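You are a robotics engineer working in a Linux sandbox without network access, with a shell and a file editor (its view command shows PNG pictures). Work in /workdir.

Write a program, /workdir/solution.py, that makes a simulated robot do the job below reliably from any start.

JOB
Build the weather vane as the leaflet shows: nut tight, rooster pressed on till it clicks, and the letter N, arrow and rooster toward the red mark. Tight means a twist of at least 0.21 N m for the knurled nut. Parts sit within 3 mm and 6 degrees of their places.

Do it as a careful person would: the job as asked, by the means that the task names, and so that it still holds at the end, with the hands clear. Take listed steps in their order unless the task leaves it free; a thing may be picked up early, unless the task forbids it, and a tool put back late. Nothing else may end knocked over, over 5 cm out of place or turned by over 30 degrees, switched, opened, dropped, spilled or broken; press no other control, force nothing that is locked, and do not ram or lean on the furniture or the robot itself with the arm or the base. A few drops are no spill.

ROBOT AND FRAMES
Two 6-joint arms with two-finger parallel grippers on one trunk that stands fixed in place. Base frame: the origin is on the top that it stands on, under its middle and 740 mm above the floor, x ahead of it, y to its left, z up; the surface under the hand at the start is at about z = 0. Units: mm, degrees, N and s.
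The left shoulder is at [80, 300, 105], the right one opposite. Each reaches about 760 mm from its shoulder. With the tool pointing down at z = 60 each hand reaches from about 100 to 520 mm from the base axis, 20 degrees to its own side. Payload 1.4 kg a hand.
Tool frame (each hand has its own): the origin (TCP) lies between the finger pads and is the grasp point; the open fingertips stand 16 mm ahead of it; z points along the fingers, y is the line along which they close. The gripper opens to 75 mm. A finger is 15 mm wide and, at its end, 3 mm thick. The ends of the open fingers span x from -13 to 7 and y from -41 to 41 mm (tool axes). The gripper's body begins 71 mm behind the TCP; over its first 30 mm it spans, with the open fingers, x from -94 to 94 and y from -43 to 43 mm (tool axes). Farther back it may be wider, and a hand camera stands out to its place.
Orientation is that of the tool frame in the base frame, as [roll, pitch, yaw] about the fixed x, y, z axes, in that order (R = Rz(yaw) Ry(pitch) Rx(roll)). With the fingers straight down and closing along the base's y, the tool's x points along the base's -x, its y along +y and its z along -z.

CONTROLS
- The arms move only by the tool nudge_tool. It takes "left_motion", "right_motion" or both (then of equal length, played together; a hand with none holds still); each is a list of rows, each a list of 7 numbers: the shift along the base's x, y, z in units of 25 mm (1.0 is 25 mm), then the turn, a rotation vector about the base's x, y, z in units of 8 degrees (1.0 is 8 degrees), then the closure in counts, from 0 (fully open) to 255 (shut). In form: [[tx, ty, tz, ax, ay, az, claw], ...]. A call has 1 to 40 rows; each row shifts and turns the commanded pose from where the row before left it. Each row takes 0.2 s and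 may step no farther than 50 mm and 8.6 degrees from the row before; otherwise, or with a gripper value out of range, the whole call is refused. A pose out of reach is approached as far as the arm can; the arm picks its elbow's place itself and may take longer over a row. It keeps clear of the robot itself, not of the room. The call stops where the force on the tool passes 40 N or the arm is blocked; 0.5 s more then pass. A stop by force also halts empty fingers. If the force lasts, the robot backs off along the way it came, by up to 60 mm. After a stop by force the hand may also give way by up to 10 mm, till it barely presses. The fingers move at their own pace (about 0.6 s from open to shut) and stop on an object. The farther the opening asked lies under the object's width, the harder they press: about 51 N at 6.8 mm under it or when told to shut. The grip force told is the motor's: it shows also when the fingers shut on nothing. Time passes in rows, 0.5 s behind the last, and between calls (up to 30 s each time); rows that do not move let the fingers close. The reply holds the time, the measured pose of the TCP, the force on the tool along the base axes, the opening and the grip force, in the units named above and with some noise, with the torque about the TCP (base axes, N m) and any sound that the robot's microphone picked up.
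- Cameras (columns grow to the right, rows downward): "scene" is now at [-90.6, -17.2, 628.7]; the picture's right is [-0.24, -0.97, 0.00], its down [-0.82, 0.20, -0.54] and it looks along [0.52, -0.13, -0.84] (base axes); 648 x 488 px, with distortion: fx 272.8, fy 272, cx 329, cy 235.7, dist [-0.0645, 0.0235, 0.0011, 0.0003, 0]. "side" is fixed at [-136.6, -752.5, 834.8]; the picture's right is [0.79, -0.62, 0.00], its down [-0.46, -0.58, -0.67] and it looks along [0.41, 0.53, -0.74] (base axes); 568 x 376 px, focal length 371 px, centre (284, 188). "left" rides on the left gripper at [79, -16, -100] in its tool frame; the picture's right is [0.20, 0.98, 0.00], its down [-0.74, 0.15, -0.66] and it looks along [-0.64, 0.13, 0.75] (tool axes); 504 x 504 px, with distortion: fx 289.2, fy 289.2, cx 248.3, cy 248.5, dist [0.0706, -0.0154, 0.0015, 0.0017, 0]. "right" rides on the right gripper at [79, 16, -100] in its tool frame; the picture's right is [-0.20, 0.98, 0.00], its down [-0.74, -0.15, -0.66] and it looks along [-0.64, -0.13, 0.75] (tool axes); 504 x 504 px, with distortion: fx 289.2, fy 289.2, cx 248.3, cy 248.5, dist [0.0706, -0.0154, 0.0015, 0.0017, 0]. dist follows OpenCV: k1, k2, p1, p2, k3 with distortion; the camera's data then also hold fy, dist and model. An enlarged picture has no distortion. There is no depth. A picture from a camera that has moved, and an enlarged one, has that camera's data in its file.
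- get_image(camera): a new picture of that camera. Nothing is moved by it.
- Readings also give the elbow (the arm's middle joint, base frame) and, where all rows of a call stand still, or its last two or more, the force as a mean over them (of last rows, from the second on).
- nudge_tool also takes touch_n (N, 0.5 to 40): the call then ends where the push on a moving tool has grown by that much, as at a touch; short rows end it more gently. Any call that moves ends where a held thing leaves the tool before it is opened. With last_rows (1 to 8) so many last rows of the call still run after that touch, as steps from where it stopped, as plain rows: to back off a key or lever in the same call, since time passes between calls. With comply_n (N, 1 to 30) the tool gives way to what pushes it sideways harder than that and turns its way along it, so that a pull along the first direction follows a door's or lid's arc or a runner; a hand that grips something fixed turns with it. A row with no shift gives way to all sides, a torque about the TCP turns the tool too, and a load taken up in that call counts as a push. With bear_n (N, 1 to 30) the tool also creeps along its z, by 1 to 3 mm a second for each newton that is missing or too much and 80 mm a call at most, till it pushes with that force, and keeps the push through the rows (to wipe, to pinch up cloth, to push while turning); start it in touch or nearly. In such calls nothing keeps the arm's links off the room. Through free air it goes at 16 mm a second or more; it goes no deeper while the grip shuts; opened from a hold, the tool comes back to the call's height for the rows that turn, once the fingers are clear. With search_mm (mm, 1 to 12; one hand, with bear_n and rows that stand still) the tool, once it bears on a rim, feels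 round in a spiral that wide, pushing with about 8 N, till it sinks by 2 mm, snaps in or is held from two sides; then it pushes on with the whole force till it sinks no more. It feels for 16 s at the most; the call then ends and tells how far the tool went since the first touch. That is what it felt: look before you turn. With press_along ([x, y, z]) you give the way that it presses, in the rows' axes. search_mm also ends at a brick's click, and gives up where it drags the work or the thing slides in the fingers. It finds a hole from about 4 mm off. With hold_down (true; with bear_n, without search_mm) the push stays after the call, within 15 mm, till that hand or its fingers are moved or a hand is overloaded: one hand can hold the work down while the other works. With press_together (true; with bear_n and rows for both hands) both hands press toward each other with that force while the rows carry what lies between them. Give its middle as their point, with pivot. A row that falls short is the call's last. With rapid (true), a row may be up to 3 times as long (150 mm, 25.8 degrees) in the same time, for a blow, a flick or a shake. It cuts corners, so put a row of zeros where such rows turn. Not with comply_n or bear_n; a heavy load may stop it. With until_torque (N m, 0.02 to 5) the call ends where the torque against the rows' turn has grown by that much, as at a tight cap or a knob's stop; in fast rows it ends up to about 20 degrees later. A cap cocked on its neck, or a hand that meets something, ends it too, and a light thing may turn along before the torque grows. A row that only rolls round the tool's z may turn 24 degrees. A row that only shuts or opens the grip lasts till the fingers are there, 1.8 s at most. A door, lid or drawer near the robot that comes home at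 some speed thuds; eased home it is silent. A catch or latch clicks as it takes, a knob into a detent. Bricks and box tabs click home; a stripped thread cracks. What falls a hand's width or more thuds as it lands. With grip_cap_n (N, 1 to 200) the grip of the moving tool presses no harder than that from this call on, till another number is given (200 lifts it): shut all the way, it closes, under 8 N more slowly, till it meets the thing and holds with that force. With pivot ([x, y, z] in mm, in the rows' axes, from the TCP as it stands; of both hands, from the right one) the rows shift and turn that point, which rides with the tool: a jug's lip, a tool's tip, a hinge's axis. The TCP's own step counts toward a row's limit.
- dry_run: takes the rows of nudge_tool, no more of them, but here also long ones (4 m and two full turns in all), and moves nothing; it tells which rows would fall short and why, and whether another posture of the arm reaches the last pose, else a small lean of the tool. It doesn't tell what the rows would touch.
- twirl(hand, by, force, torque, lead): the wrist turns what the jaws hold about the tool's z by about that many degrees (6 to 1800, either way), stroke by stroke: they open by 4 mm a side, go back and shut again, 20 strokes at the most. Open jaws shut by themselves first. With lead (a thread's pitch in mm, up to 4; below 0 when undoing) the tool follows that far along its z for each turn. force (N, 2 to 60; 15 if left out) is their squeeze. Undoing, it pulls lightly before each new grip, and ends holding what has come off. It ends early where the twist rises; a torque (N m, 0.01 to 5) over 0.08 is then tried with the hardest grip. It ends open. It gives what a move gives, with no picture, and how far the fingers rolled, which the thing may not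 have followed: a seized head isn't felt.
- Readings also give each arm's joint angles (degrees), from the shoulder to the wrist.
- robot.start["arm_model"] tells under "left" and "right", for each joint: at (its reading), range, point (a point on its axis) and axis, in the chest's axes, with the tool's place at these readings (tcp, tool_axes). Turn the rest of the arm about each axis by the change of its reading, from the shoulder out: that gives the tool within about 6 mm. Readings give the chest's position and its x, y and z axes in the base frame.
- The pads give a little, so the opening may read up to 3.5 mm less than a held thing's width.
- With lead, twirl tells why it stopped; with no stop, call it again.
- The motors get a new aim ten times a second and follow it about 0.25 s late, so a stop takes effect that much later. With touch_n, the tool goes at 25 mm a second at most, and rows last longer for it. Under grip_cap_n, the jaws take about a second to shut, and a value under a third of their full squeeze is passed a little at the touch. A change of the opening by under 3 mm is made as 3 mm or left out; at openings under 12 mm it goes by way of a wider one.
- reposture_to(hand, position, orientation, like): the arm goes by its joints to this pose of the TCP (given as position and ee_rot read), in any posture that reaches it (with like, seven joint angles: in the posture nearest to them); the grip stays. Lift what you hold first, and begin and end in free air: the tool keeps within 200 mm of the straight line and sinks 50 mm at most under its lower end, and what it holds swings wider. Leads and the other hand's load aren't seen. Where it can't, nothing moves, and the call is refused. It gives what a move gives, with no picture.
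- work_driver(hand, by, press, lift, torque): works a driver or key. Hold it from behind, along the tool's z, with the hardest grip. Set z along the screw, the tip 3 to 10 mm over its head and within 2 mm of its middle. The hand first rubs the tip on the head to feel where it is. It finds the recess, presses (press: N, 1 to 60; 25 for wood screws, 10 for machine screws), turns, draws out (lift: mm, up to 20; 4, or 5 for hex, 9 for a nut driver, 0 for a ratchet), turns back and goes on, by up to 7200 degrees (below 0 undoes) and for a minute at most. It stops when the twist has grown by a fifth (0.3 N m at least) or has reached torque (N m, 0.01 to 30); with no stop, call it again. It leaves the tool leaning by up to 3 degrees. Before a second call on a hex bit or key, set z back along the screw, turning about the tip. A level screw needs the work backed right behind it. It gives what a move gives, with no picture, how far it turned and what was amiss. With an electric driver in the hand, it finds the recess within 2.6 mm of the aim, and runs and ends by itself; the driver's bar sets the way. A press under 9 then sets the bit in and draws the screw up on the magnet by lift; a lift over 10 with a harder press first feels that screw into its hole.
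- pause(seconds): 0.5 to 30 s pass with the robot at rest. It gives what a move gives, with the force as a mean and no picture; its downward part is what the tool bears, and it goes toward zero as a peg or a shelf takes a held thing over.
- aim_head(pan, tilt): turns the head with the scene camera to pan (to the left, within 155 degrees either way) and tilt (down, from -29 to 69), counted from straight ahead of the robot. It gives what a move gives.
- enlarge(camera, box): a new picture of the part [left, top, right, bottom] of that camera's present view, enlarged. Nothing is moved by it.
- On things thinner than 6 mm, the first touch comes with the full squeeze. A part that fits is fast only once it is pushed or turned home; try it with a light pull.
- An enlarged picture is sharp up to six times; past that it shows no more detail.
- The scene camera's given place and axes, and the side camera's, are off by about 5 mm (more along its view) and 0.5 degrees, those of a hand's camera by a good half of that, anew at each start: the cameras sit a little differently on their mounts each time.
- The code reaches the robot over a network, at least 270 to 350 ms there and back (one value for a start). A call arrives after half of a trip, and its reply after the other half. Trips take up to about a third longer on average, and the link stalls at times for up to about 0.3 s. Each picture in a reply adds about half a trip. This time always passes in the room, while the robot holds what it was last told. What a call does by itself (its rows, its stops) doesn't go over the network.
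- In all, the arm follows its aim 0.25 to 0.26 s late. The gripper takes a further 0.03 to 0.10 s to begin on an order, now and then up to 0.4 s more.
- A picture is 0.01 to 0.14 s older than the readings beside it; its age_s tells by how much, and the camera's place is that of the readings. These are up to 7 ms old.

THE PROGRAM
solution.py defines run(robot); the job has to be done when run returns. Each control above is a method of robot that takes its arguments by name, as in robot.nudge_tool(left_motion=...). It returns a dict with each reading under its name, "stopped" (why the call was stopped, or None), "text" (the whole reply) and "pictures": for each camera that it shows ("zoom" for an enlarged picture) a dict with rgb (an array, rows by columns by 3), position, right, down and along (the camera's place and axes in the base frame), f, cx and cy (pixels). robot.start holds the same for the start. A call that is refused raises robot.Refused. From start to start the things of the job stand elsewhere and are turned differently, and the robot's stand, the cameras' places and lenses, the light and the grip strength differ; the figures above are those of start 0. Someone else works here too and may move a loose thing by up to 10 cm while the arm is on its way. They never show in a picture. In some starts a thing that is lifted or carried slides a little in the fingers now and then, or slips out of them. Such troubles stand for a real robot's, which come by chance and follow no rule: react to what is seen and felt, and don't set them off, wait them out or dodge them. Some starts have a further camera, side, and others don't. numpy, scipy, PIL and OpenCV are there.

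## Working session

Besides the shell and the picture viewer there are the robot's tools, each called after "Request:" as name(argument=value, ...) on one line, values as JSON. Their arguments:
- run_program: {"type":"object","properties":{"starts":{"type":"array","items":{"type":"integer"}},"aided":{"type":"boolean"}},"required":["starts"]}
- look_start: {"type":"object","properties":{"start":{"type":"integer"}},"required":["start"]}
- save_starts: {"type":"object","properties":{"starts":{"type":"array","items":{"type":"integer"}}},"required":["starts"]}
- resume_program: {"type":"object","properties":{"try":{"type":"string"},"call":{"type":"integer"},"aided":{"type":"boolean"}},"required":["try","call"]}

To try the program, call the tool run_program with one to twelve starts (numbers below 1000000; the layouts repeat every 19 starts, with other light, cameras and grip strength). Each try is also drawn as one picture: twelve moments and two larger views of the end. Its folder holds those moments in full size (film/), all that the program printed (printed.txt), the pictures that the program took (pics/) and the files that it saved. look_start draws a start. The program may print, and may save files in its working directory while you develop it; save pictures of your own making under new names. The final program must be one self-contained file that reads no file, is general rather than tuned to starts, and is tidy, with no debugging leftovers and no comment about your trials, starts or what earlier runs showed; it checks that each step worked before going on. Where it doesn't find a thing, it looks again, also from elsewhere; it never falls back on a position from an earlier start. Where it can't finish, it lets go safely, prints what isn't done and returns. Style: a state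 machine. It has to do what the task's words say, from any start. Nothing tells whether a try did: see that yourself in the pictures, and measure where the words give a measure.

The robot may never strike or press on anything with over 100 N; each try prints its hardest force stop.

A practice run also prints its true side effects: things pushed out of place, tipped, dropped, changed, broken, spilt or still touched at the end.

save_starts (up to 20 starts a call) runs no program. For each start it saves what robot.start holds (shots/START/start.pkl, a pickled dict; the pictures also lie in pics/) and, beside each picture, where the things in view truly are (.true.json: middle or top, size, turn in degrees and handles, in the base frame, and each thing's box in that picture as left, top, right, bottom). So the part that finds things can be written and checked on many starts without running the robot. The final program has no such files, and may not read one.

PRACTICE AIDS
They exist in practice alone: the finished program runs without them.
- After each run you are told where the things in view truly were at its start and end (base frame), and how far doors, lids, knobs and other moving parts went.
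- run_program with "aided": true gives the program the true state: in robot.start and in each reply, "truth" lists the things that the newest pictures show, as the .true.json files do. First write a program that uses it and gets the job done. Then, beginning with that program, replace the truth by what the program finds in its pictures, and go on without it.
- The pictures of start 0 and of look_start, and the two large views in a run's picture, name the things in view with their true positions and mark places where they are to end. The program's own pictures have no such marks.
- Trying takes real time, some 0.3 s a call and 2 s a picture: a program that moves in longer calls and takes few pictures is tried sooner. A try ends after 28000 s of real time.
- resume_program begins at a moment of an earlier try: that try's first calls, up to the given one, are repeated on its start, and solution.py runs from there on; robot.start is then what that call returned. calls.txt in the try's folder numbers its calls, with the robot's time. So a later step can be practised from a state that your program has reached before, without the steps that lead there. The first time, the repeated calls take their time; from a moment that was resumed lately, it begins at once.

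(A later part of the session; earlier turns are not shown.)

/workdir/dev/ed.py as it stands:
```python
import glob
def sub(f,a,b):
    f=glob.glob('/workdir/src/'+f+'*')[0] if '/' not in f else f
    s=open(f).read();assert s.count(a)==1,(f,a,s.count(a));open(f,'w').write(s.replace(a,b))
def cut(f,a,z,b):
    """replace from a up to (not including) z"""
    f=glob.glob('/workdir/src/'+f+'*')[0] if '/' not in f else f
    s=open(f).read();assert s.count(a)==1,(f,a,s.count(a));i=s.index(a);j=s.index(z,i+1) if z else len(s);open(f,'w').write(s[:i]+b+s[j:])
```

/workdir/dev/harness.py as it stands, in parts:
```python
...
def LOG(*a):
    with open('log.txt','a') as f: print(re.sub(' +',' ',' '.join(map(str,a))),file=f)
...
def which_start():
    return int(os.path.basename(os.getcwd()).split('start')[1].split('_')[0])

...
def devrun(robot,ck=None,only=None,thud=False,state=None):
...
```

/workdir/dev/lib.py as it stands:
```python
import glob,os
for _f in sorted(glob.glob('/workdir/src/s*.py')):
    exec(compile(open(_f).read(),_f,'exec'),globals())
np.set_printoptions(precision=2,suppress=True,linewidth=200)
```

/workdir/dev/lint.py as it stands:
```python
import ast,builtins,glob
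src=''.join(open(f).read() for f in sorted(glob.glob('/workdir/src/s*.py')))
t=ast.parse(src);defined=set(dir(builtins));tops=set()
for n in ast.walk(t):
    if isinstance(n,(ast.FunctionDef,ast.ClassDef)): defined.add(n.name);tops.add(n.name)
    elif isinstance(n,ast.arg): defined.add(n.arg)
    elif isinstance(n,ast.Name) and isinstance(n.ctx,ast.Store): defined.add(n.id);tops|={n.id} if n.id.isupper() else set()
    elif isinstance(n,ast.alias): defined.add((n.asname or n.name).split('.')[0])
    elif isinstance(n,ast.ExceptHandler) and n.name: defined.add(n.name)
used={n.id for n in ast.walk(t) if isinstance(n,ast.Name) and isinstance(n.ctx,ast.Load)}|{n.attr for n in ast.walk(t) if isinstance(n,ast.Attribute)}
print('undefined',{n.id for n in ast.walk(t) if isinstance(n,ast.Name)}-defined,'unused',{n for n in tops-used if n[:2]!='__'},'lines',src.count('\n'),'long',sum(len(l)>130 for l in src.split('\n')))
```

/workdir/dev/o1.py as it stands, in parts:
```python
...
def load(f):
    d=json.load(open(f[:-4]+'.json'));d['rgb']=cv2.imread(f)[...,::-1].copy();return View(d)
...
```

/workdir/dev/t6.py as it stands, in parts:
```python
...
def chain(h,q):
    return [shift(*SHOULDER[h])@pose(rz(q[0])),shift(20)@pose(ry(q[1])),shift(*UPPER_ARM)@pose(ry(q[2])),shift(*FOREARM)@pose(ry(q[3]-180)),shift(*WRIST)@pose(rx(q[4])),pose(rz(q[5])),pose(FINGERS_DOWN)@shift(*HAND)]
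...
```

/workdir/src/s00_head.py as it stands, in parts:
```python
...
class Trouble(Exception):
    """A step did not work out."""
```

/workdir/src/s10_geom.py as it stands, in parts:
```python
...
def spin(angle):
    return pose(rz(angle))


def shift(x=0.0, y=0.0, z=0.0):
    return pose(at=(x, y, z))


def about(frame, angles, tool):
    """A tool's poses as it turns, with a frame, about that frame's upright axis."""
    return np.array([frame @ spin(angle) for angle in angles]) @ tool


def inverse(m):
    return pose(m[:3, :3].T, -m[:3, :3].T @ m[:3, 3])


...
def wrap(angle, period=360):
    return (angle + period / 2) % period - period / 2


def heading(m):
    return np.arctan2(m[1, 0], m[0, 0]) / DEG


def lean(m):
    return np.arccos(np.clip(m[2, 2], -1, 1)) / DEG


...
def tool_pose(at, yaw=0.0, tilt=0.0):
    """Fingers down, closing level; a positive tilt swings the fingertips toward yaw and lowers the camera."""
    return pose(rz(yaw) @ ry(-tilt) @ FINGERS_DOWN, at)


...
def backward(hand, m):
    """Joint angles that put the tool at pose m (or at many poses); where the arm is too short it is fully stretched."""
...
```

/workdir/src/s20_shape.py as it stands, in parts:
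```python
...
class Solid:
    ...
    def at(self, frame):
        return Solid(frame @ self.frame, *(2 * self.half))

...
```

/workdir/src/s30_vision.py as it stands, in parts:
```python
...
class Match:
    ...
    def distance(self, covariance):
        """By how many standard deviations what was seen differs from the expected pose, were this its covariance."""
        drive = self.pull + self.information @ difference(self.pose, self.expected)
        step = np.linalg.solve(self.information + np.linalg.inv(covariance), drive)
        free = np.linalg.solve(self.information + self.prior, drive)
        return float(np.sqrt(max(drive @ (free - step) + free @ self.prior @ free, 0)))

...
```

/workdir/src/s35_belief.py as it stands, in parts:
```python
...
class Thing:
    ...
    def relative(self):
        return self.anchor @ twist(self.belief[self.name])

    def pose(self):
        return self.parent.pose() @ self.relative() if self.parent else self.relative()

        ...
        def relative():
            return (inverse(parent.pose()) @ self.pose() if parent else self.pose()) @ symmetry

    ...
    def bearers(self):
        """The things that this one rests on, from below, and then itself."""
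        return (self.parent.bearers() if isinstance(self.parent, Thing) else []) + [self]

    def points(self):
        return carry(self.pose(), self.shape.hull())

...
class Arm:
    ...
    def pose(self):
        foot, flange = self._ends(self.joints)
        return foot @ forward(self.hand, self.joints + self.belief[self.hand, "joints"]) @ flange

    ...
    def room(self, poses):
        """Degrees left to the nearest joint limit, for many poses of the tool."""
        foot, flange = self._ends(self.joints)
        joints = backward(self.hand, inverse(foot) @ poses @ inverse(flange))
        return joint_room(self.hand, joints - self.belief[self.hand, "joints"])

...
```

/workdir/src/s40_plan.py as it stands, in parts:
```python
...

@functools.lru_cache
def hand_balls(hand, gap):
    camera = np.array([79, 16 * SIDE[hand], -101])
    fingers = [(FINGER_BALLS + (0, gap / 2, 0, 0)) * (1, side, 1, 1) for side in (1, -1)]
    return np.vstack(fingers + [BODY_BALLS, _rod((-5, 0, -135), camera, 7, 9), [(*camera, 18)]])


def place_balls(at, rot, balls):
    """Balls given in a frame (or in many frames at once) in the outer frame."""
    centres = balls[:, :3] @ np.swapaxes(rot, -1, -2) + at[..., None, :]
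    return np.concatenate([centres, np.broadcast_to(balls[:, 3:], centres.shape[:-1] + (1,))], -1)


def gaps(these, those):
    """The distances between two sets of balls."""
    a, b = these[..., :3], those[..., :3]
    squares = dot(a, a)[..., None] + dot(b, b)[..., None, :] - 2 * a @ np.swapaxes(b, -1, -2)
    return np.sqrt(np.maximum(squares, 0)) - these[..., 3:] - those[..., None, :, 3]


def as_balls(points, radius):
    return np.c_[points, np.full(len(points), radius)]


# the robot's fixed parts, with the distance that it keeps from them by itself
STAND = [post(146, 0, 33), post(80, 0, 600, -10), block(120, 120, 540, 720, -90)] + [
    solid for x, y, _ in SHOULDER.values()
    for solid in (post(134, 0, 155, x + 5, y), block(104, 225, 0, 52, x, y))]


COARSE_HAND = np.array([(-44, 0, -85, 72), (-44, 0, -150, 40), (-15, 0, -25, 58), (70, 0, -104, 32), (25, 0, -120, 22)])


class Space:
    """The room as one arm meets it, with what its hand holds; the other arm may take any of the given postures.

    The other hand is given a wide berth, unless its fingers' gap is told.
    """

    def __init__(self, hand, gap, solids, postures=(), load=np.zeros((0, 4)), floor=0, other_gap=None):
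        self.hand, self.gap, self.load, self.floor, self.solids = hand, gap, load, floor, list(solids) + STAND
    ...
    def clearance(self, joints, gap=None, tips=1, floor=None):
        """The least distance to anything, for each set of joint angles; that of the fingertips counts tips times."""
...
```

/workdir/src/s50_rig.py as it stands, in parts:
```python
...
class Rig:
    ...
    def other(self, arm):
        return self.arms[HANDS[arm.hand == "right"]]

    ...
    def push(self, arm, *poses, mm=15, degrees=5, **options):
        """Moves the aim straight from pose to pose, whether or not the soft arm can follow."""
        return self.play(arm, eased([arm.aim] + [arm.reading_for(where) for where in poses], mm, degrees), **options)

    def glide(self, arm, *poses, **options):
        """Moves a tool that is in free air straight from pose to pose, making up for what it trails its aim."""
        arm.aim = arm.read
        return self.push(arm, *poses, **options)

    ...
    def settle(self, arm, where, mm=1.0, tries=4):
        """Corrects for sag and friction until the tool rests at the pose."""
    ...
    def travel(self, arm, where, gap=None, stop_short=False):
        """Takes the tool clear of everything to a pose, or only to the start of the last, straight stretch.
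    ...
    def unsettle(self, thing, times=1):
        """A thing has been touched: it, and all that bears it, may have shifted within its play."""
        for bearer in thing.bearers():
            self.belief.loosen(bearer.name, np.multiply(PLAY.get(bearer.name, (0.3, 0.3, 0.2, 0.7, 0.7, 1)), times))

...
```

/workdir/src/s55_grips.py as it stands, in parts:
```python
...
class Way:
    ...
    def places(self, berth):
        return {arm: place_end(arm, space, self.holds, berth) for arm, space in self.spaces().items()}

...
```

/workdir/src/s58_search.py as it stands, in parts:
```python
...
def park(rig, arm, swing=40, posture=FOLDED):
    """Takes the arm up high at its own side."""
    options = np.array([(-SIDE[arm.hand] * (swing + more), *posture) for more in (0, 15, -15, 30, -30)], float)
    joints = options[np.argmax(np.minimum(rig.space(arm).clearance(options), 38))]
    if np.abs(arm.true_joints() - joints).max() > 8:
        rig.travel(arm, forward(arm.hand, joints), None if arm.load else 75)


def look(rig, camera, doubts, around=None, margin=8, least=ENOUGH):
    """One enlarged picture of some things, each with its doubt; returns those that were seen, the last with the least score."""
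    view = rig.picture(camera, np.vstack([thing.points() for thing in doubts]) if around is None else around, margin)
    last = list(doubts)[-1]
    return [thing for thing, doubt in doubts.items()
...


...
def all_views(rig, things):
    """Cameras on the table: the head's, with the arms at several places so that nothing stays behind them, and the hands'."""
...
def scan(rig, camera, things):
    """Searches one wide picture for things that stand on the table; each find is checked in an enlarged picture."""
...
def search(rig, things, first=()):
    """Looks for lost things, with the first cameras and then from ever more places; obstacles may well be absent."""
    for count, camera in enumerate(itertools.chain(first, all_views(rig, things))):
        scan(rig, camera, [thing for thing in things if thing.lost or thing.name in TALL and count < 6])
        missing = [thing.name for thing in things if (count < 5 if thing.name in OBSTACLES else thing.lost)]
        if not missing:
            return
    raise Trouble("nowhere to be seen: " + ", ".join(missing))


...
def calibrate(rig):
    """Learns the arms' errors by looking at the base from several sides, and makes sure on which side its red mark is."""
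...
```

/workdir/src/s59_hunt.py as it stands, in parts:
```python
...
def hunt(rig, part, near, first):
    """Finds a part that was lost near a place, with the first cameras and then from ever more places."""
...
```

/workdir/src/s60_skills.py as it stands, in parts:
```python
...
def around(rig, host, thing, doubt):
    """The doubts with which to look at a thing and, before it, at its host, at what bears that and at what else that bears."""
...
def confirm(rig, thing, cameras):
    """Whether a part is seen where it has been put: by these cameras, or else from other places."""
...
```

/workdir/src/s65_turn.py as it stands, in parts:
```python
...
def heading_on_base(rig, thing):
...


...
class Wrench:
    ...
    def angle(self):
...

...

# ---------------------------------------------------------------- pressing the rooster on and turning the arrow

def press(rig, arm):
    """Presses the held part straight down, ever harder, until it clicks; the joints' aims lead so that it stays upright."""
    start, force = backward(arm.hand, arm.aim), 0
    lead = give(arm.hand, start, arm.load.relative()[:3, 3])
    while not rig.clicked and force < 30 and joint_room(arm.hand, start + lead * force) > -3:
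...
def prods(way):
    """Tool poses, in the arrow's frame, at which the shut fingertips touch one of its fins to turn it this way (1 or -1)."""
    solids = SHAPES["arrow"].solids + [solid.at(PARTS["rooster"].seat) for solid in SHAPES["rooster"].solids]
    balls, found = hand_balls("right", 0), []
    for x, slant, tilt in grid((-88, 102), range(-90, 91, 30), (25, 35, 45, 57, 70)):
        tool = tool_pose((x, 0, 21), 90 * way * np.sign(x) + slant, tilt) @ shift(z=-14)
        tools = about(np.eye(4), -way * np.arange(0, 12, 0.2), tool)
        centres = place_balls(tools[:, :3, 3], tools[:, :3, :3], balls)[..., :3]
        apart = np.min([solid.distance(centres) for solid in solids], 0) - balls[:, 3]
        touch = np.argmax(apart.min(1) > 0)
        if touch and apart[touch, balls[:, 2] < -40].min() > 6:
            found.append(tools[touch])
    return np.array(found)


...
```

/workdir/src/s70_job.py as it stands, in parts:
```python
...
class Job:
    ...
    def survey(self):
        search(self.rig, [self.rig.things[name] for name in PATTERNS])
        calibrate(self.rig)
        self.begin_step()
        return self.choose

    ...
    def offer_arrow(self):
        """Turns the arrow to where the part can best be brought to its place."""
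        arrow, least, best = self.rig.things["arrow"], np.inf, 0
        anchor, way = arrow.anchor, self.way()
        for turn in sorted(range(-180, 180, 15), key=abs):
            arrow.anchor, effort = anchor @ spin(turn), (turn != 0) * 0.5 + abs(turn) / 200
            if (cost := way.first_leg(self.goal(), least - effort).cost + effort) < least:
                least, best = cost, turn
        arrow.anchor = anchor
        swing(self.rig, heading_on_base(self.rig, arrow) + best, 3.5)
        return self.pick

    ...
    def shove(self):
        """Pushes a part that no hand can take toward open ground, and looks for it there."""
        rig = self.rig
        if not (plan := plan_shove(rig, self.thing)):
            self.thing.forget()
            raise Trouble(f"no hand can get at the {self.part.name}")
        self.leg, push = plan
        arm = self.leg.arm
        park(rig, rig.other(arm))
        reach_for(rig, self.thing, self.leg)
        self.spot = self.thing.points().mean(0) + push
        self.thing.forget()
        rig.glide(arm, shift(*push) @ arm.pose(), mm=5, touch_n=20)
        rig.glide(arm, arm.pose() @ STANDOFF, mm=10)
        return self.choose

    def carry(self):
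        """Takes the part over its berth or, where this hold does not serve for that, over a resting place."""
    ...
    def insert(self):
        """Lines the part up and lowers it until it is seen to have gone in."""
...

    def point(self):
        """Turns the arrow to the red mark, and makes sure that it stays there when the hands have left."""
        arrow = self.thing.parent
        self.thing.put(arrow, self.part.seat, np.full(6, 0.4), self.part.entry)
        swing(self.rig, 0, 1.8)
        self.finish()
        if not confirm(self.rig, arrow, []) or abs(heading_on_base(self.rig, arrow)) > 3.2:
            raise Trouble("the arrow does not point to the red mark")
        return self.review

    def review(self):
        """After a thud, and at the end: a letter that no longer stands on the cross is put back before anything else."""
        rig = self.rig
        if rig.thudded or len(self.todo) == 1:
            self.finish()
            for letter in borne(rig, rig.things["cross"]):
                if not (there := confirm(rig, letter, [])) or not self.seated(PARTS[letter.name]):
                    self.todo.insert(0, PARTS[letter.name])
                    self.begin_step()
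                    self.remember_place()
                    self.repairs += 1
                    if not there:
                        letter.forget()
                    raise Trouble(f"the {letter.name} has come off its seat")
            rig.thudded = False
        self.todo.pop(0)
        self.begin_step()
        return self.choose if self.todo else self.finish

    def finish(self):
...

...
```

```bash
cd /workdir && sed -n 60,106p src/s55_grips.py; cat dev/sol_dev.py
```

```text
def end_to_end(height, ahead):
    """Families of holds on the two ends of a round part that lies on its side."""
    return [(heights(height / 2), [90], [0], [ahead], height, 18, 0, 3, False, 90)]


def resting(shape, rot):
    """A shape's pose when it lies on the table like this, with its middle over the origin."""
    points = shape.hull(2) @ rot.T
    return pose(rot, -np.r_[(points.min(0) + points.max(0))[:2] / 2, points[:, 2].min()])


class Part:
    """A step of the leaflet: the part goes to its seat on the host, which it first meets at the entry height above it.

    It looks the same at the given turns, and after a fall it lies tipped by one of the given angles. In its slot on the
    holder it has so much play that the fingers may meet it at one of the skews, and turn it as they shut.
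    The awkward holds are kept for when it has fallen.
    """

    def __init__(self, name, host, seat, entry, same, tipped, *families, awkward=(), skews=()):
        self.name, self.host, self.seat, self.entry, self.same, self.skews = name, host, seat, entry, same, skews
        self.holds, self.awkward = ([hold for family in some for hold in holds(name, *family)] for some in (families, awkward))
        for hold in self.awkward:
            hold.further = 4
        self.rests = [resting(SHAPES[name], rx(angle)) for angle in tipped]
        self.size = max(norm(carry(rest, SHAPES[name].hull())[:, :2]).max() for rest in self.rests)
        self.colour = int(SHAPES[name].sharp[0, 12])
        ends = [np.eye(4)] + [pose(rx(180), SHAPES[name].hull()[:, 2].max() * UP)] * SHAPES[name].round
        self.symmetries = np.array([end @ spin(turn) for end in ends for turn in same])


def on_mast(name, height, same, tipped, *families, awkward=()):
    return Part(name, "mast", shift(z=height), MAST_TIP - height, same, tipped, *families, awkward=awkward)


def on_cross(name, bearing, turn, edges, same=(0,)):
    """A letter is held by its faces or by its edges, which lie at these two places along it."""
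    return Part(name, "cross", spin(bearing) @ shift(85.2, 0, 18) @ spin(turn - bearing), 13, same, (90, -90),
                (heights(22, 16), (0, 180), range(-20, 72, 4), (4, 9), 6, 24, 30),
                (heights(17, x=np.mean(edges)), (90, 270), range(-20, 72, 4), (6, 10), np.ptp(edges), 15, 33, 0.3),
                awkward=all_round(6.2, (0, 0, 22), (0, 4, 29.8, 0), (0, -8.5, 10, 0), (np.mean(edges), 36, np.ptp(edges), 0),
                                  (14.5, 21.3, 42.3, 90), (-14.5, 21.3, 42.3, 90)))


TILTS = [*range(-30, 76, 4), *SIDEWAYS]
import sys;sys.path.insert(0,'/workdir/dev')
from harness import *
def run(robot):
    devrun(robot)
```

```bash
cd /workdir && cat > /tmp/e.py <<'EOF'
import sys;sys.path.insert(0,'/workdir/dev')
from ed import *
cut('s65','@functools.lru_cache\ndef prods(way):',None,'''@functools.lru_cache
def prods(name, way):
    """Tool poses, in the frame of the arrow or the cross, at which the shut fingertips touch it to turn it this way (1 or -1)."""
    riders = [solid.at(part.seat) for part in PARTS.values() if part.host == name for solid in SHAPES[part.name].solids]
    balls, found = hand_balls("right", 0), []
    for (bearing, radius, z), slant, tilt in itertools.product(LEVERS[name], range(-90, 91, 30), (25, 35, 45, 57, 70)):
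        tool = spin(bearing) @ tool_pose((radius, 0, z), 90 * way + slant, tilt) @ shift(z=-14)
        tools = about(np.eye(4), -way * np.arange(0, 15, 0.2), tool)
        centres = place_balls(tools[:, :3, 3], tools[:, :3, :3], balls)[..., :3]
        apart, spare = (np.min([solid.distance(centres) for solid in solids], 0) - balls[:, 3]
                        for solids in (SHAPES[name].solids, riders))
        touch = np.argmax(apart.min(1) > 0)
        if touch and apart[touch, balls[:, 2] < -40].min() > 6 and spare[touch].min() > 5:
            found.append(tools[touch])
    return np.array(found)


def plan_swing(rig, thing, angle):
    """The arm and the tool poses of the push that turns a thing farthest toward this angle."""
    way = np.sign(angle)
    turning = [other for other in rig.things.values() if thing in other.bearers()]
    angles = np.r_[-12 * way, -6 * way, np.linspace(0, angle, int(abs(angle) / 6) + 2)]
    where, still = thing.pose(), rig.solids(*turning)
    rooms = [still + [solid.at(where @ spin(turn) @ inverse(where)) for other in turning for solid in other.solids()]
             for turn in angles[2:]]
    poses = about(where, angles, prods(thing.name, way)[:, None])
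    best, most = (None, None), 0
    for arm in rig.arms.values():
        slack = np.minimum.accumulate(arm.room(poses), 1)[:, 2:]
        bounds = np.where(slack > 4, np.abs(angles[2:]) + np.minimum(slack, 20), 0)
        for k in np.argsort(-bounds.max(1)):
            if bounds[k].max() <= most:
                break
            joints, clear = backward(arm.hand, poses[k]), np.inf
            for n in np.flatnonzero(bounds[k]):
                clear = min(clear, Space(arm.hand, 0, still).clearance(joints[n + 2])[0],
                            3 * Space(arm.hand, 0, rooms[n]).clearance(joints[n])[0])
                if clear < 12:
                    break
                if n and (worth := bounds[k, n] - max(30 - clear, 0)) > most:
                    best, most = (arm, poses[k, :n + 3]), worth
    return best


def swing(rig, thing, wanted, slack):
    """Turns the arrow on its pin, or the cross within its play, until its heading on the base is the wanted one."""
    for _ in range(10):
        off = wrap(wanted - heading_on_base(rig, thing))
        if abs(off) < slack:
            return
        arm, poses = plan_swing(rig, thing, off)
        if arm is None and thing.name == "arrow":
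            arm, poses = plan_swing(rig, thing, off - 360 * np.sign(off))
        if arm is None:
            raise Trouble(f"no hand reaches the {thing.name}")
        park(rig, rig.other(arm))
        tools = inverse(thing.pose()) @ poses
        rig.travel(arm, poses[0], 0)
        look(rig, rig.cameras[arm.hand], around(rig, thing.parent, thing, SWUNG), thing.points())
        before = thing.pose()
        rig.settle(arm, before @ tools[1], 1)
        rig.push(arm, *before @ tools[2:], mm=6, degrees=3.5)
        turned = heading(inverse(before) @ arm.pose() @ inverse(tools[2]))
        thing.put(thing.parent, thing.relative() @ spin(turned), (0.5, 0.5, 0.3, 1, 1, 4), thing.entry)
        rig.unsettle(thing.parent)
        rig.glide(arm, about(thing.pose(), [-10 * np.sign(off)], inverse(thing.pose()) @ arm.pose())[0], mm=10)
        if not confirm(rig, thing, [rig.cameras[arm.hand]]):
            raise Trouble(f"the {thing.name} is not to be seen on the mast")
    raise Trouble(f"the {thing.name} does not stay at its heading")


''')
sub('s65','''# ---------------------------------------------------------------- pressing the rooster on and turning the arrow

''','''# ---------------------------------------------------------------- pressing the rooster on and turning the arrow

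LEVERS = {"arrow": [(180, 88, 21), (0, 102, 21)], "cross": [(bearing, 85, 6) for bearing in QUARTERS]}  # bearing, radius, height


''')
sub('s70','swing(self.rig, heading_on_base(self.rig, arrow) + best, 3.5)','swing(self.rig, arrow, heading_on_base(self.rig, arrow) + best, 3.5)')
cut('s70','    def point(self):','    def review(self):','''    def point(self):
        """Turns the arrow and the cross to the red mark, and makes sure that they stay there when the hands have left."""
        rig, arrow, cross = self.rig, self.thing.parent, self.rig.things["cross"]
        self.thing.put(arrow, self.part.seat, np.full(6, 0.4), self.part.entry)
        swing(rig, arrow, 0, 1.8)
        swing(rig, cross, 0, 1.2)
        self.finish()
        for thing, slack in ((arrow, 3.2), (cross, 1.5)):
            if not confirm(rig, thing, []) or abs(heading_on_base(rig, thing)) > slack:
                raise Trouble(f"the {thing.name} does not point to the red mark")
        return self.review

''')
sub('s58','''    """Looks for lost things, with the first cameras and then from ever more places; obstacles may well be absent."""
    for count, camera in enumerate(itertools.chain(first, all_views(rig, things))):
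        scan(rig, camera, [thing for thing in things if thing.lost or thing.name in TALL and count < 6])
        missing = [thing.name for thing in things if (count < 5 if thing.name in OBSTACLES else thing.lost)]
''','''    """Looks for lost things, with the first cameras and then from ever more places.

    Obstacles may well be absent, and a part that does not soon show upright is left to the hunt.
    """
    for count, camera in enumerate(itertools.chain(first, all_views(rig, things))):
        scan(rig, camera, [thing for thing in things if thing.lost or thing.name in TALL and count < 6])
        missing = [thing.name for thing in things if
                   (count < 5 if thing.name in OBSTACLES else thing.lost and (count < 11 or thing.name not in PARTS))]
''')
sub('s70','''        search(self.rig, [self.rig.things[name] for name in PATTERNS])
        calibrate(self.rig)
''','''        rig = self.rig
        search(rig, [rig.things[name] for name in PATTERNS])
        calibrate(rig)
        for part in PARTS.values():
            if rig.things[part.name].lost:
                hunt(rig, part, rig.things["base"].pose()[:3, 3], [])
''')
EOF
python3 /tmp/e.py && grep -n "^QUARTERS\|QUARTERS =" src/*.py && python3 dev/lint.py; cat > /tmp/t.py <<'EOF'
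import sys;sys.path.insert(0,'/workdir/dev')
from harness import *
import glob
for n in('arrow','cross'):
    for w in(1,-1):
        t=time.time();p=lib.prods(n,w);print(n,w,len(p),'%.1fs'%(time.time()-t))
for d in sorted(glob.glob('/workdir/runs/05[01]_*')):
    f=sorted(glob.glob(d+'/ck_*finish*'))
    if not f: continue
    job,name,n=pickle.load(open(f[-1],'rb'));rig=job.rig
    for t in rig.things.values(): t.shape=SHAPES[t.name]
    s=d[-3:]
    for a in(2.5,-2.5):
        t=time.time();arm,poses=lib.plan_swing(rig,rig.things['cross'],a)
        if arm is None: s+=' NONE';continue
        rel=inverse(rig.things['cross'].pose())@poses[2]
        s+=' | %s at %s tilt %.0f %.1fs'%(arm.hand[0],carry(rel,np.array([0,0,14.])).round(),lean(rel@pose(rx(180))),time.time()-t)
    print(s)
EOF
cd /tmp && python3 /tmp/t.py
```

```text
src/s55_grips.py:4:QUARTERS = (0, 90, 180, 270)
undefined set() unused set() lines 3043 long 0
arrow 1 35 1.2s
arrow -1 35 1.1s
cross 1 0 3.3s
cross -1 0 3.0sTraceback (most recent call last):
  File "/tmp/t.py", line 14, in <module>
    t=time.time();arm,poses=lib.plan_swing(rig,rig.things['cross'],a)
                            ~~~~~~~~~~~~~~^^^^^^^^^^^^^^^^^^^^^^^^^^^
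  File "/workdir/src/s65_turn.py", line 178, in plan_swing
    poses = about(where, angles, prods(thing.name, way)[:, None])
  File "/workdir/src/s10_geom.py", line 42, in about
    return np.array([frame @ spin(angle) for angle in angles]) @ tool
           ~~~~~~~~~~~~~~~~~~~~~~~~~~~~~~~~~~~~~~~~~~~~~~~~~~~~^~~~~~
ValueError: matmul: Input operand 1 has a mismatch in its core dimension 0, with gufunc signature (n?,k),(k,m?)->(n?,m?) (size 0 is different from 4)
```

```bash
cd /tmp && cat > /tmp/t2.py <<'EOF'
import sys;sys.path.insert(0,'/workdir/dev')
from harness import *
name,way='cross',1
riders = [solid.at(part.seat) for part in PARTS.values() if part.host == name for solid in SHAPES[part.name].solids]
balls=hand_balls("right", 0)
for radius,z in((85,6),(85,3),(55,2)):
  for tilt in (25, 35, 45, 57, 70):
    s=''
    for slant in range(-90, 91, 30):
        tool = tool_pose((radius, 0, z), 90 * way + slant, tilt) @ shift(z=-14)
        tools = about(np.eye(4), -way * np.arange(0, 25, 0.2), tool)
        centres = place_balls(tools[:, :3, 3], tools[:, :3, :3], balls)[..., :3]
        apart, spare = (np.min([solid.distance(centres) for solid in solids], 0) - balls[:, 3] for solids in (SHAPES[name].solids, riders))
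        touch = np.argmax(apart.min(1) > 0)
        s+='  %4.1f %5.1f %5.1f %3.0f|'%(touch*.2,apart[touch, balls[:, 2] < -40].min(),spare[touch].min(),balls[apart[touch].argmin(),2])
    print(radius,z,tilt,s)
EOF
python3 /tmp/t2.py; grep -n "class Solid" -A32 /workdir/src/s20_shape.py
```

```text
85 6 25   10.0  35.4  -9.0  -2|   9.4  37.3  -7.0   6|  10.6  40.2  -5.7   6|  10.8  42.7  -4.9   6|  10.8  41.8  -5.3   6|  10.4  38.1  -5.7   6|   8.6  35.8  -8.9   6|
85 6 35   10.2  26.4  -8.6  -2|   9.0  36.9  -4.6   6|   9.6  20.7  -7.1   6|   9.4  43.8   2.2   6|   9.4  42.4   0.5   6|   9.4  38.3  -3.1   6|   8.4  35.3  -7.9   6|
85 6 45    9.8  13.6  -6.2  -2|   8.2  27.2  -3.7   6|   8.8   4.2  -1.8  13|   8.6  45.2   3.9  13|   8.8  43.4   4.0  13|   8.6  38.8   0.7  13|   8.2  35.4  -5.9  -2|
85 6 57    9.8   3.2  -4.6  -2|   8.0  15.6   2.5  13|   8.2   1.5   4.0  13|   7.8  45.7   3.9  13|   8.0  44.6   3.8  13|   8.2  40.1   4.0  13|   8.2  36.3  -2.2  -2|
85 6 70    0.0  -2.1  -3.3  13|   7.6   5.1  -4.9  13|   7.4  11.7  -7.6  13|   7.0  32.0   4.0  13|   7.2  46.0   3.9  13|   7.6  41.7   4.0  13|   7.6  38.2   0.8   6|
85 3 25   10.2  32.5  -8.7  -2|   9.4  34.6  -8.7   6|  10.6  37.7  -8.7   6|  10.8  39.9  -6.8   6|  10.8  38.9  -7.7   6|  10.4  35.5  -8.7   6|   8.8  33.0  -8.7  -2|
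85 3 35   10.4  24.3  -8.3  -2|   9.0  35.2  -7.0   6|   9.6  17.9  -7.1   6|   9.4  41.2   1.4   6|   9.6  39.9  -0.1   6|   9.4  36.0  -4.7   6|   8.8  32.8  -7.8  -2|
85 3 45   10.4  11.8  -8.5  -2|   8.4  25.2  -4.5   6|   8.8   2.5  -2.2  13|   8.6  42.9   3.9  13|   8.8  41.1   4.0  13|   8.6  36.8   0.1  13|   8.6  33.4  -7.4  -2|
85 3 57   10.0   3.4  -4.4  -2|   8.0  13.8   2.5  13|   8.2   1.5   3.4  13|   7.8  43.4   3.9  13|   8.0  42.8   3.8  13|   8.2  38.5   4.0  13|   8.2  34.9  -2.2  -2|
85 3 70    0.0  -4.8  -3.3  13|   7.6   3.7  -4.9  13|   7.4  12.1  -7.6  13|   7.0  30.2   4.0  13|   7.2  44.8   3.9  13|   7.6  40.4   4.0  13|   7.8  37.1   1.1  -2|
55 2 25   10.6  26.6  -3.7   6|  10.0  26.0   1.6  13|  11.6  27.7  -0.9  13|  11.8  35.4  -4.0  13|  11.8  35.6   0.0  13|  11.2  30.5  -4.2  13|   9.2  29.0 -13.3  13|
55 2 35   10.8  18.7   6.4   6|   9.8  18.5  11.2  13|  11.0  23.4   8.5  13|  11.0  35.5   3.5  13|  11.2  36.2  -0.4  13|  10.8  27.6  -2.2  13|   9.0  23.9 -12.9  13|
55 2 45   13.2  11.1  13.4  -2|   9.4  11.3   4.4  13|  10.4  20.5   9.3  13|  10.2  31.4   4.2  13|  10.4  36.8   5.6  13|  10.2  24.1  -2.4  13|  12.6  17.6  -7.7 -11|
55 2 57    0.0  -8.7  -4.0 -101|   0.0   1.7  -9.4 -35|   9.6  19.1  -7.3  13|   9.0  26.0  -5.4  13|   9.4  37.6  11.0  13|   9.4  20.7   4.0  13|  13.8  11.7  -4.9 -22|
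55 2 70    0.0 -10.9  -9.8 -35|   0.0  -5.9 -12.2 -35|   8.4   6.3 -11.2  13|   7.6  10.8  -5.0  13|   8.0  37.7  11.7  13|   8.6  19.6   6.8  13|  13.4   9.0  -2.6 -22|
29:class Solid:
30-    """An obstacle: a box, or (with two sizes) a cylinder, about the origin of a frame."""
31-
32-    def __init__(self, frame, *size):
33-        self.frame, self.half = frame, np.array(size, float) / 2
34-
35-    def at(self, frame):
36-        return Solid(frame @ self.frame, *(2 * self.half))
37-
38-    def distance(self, points):
39-        local = (points - self.frame[:3, 3]) @ self.frame[:3, :3]
40-        if len(self.half) == 2:
41-            local = np.stack([norm(local[..., :2]), local[..., 2]], -1)
42-        beyond = np.abs(local) - self.half
43-        return norm(np.maximum(beyond, 0)) + np.minimum(beyond.max(-1), 0)
44-
45-    def near(self, low, high):
46-        middle = self.frame[:3, 3]
47-        return norm(middle - np.clip(middle, low, high)) < norm(self.half) + 100
48-
49-
50-class Fence:
51-    """The end of the room that counts as free: it lies a little beyond the robot and the things of the job."""
52-    SIDES = rz(np.arange(0, 360, 10))[..., 0]
53-
54-    def __init__(self):
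55-        self.extent = np.full(len(self.SIDES), -np.inf)
56-
57-    def admit(self, point):
58-        self.extent = np.maximum(self.extent, self.SIDES @ point + 270)
59-
60-    def distance(self, points):
61-        return (self.extent - points @ self.SIDES.T).min(-1)
```

```bash
cd /workdir && cat > /tmp/e.py <<'EOF'
import sys;sys.path.insert(0,'/workdir/dev')
from ed import *
sub('s65','spare[touch].min() > 5','spare[touch].min() > 3.6')
sub('s65','(bearing, 85, 6)','(bearing, 85, 8)')
sub('s65','np.arange(0, 15, 0.2)','np.arange(0, 12, 0.2)')
EOF
python3 /tmp/e.py; cd /tmp; python3 /tmp/t.py
```

```text
arrow 1 37 0.9s
arrow -1 37 0.9s
cross 1 32 2.4s
cross -1 39 2.3s
147 | l at [-12. -84.   8.] tilt 57 0.1s | r at [ 12. -84.   8.] tilt 57 0.0s
148 | l at [-13. -84.   8.] tilt 45 0.1s | r at [ 12. -84.   8.] tilt 57 0.0s
149 | l at [-12. -84.   8.] tilt 57 0.1s | r at [ 12. -84.   8.] tilt 57 0.0s
150 | l at [-13. -84.   8.] tilt 45 0.1s | r at [ 13. -84.   8.] tilt 45 0.1s
151 | l at [-12. -84.   8.] tilt 57 0.1s | r at [-84. -11.   8.] tilt 70 0.1s
152 | l at [-13. -84.   8.] tilt 45 0.1s | r at [ 13. -84.   8.] tilt 45 0.2s
153 | l at [-13. -84.   8.] tilt 45 0.1s | l at [-12.  84.   8.] tilt 57 0.2s
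155 | r at [-12. -84.   8.] tilt 57 0.1s | l at [-12.  84.   8.] tilt 57 0.1s
156 | l at [-11. -84.   8.] tilt 70 0.1s | r at [-84. -11.   8.] tilt 70 0.1s
157 | l at [-12. -84.   8.] tilt 57 0.1s | l at [-84. -11.   8.] tilt 70 0.1s
158 | l at [-12. -84.   8.] tilt 57 0.1s | r at [-84. -11.   8.] tilt 70 0.1s
159 | r at [ 84. -11.   8.] tilt 70 0.1s | r at [ 12. -84.   8.] tilt 57 0.0s
160 | l at [-13. -84.   8.] tilt 45 0.1s | r at [ 13. -84.   8.] tilt 45 0.1s
161 | l at [-13. -84.   8.] tilt 45 0.1s | r at [ 13. -84.   8.] tilt 45 0.1s
162 | l at [-13. -84.   8.] tilt 45 0.2s | r at [ 13. -84.   8.] tilt 45 0.1s
163 | l at [-13. -84.   8.] tilt 45 0.1s | l at [-12.  84.   8.] tilt 57 0.2s
165 | l at [-13. -84.   8.] tilt 45 0.1s | r at [ 13. -84.   8.] tilt 45 0.1s
166 | l at [-12. -84.   8.] tilt 57 0.1s | r at [ 12. -84.   8.] tilt 57 0.0s
167 | l at [-13. -84.   8.] tilt 45 0.1s | r at [ 12. -84.   8.] tilt 57 0.0s
168 | l at [-12. -84.   8.] tilt 57 0.1s | r at [ 12. -84.   8.] tilt 57 0.0s
169 | l at [-13. -84.   8.] tilt 45 0.1s | r at [ 13. -84.   8.] tilt 45 0.1s
170 | l at [-12. -84.   8.] tilt 57 0.1s | r at [-84. -11.   8.] tilt 70 0.1s
171 | l at [-13. -84.   8.] tilt 45 0.1s | l at [-13.  84.   8.] tilt 45 0.2s
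```

```bash
cd /workdir && cat > solution.py <<'EOF'
import sys;sys.path.insert(0,'/workdir/dev')
from harness import *
_point=lib.Job.point
def point(self):
    if not getattr(self,'tested',0):
        self.tested=1;rig=self.rig
        self.thing.put(self.thing.parent, self.part.seat, np.full(6, 0.4), self.part.entry)
        LOG('TEST push off');lib.swing(rig,rig.things['cross'],3 if which_start()%2 else -3,1.0);LOG('TEST pushed')
    return _point(self)
lib.Job.point=point
def run(robot):
    devrun(robot)
EOF
rm -rf runs/048_*/m runs/050_*/m
```

```text
(no output)
```

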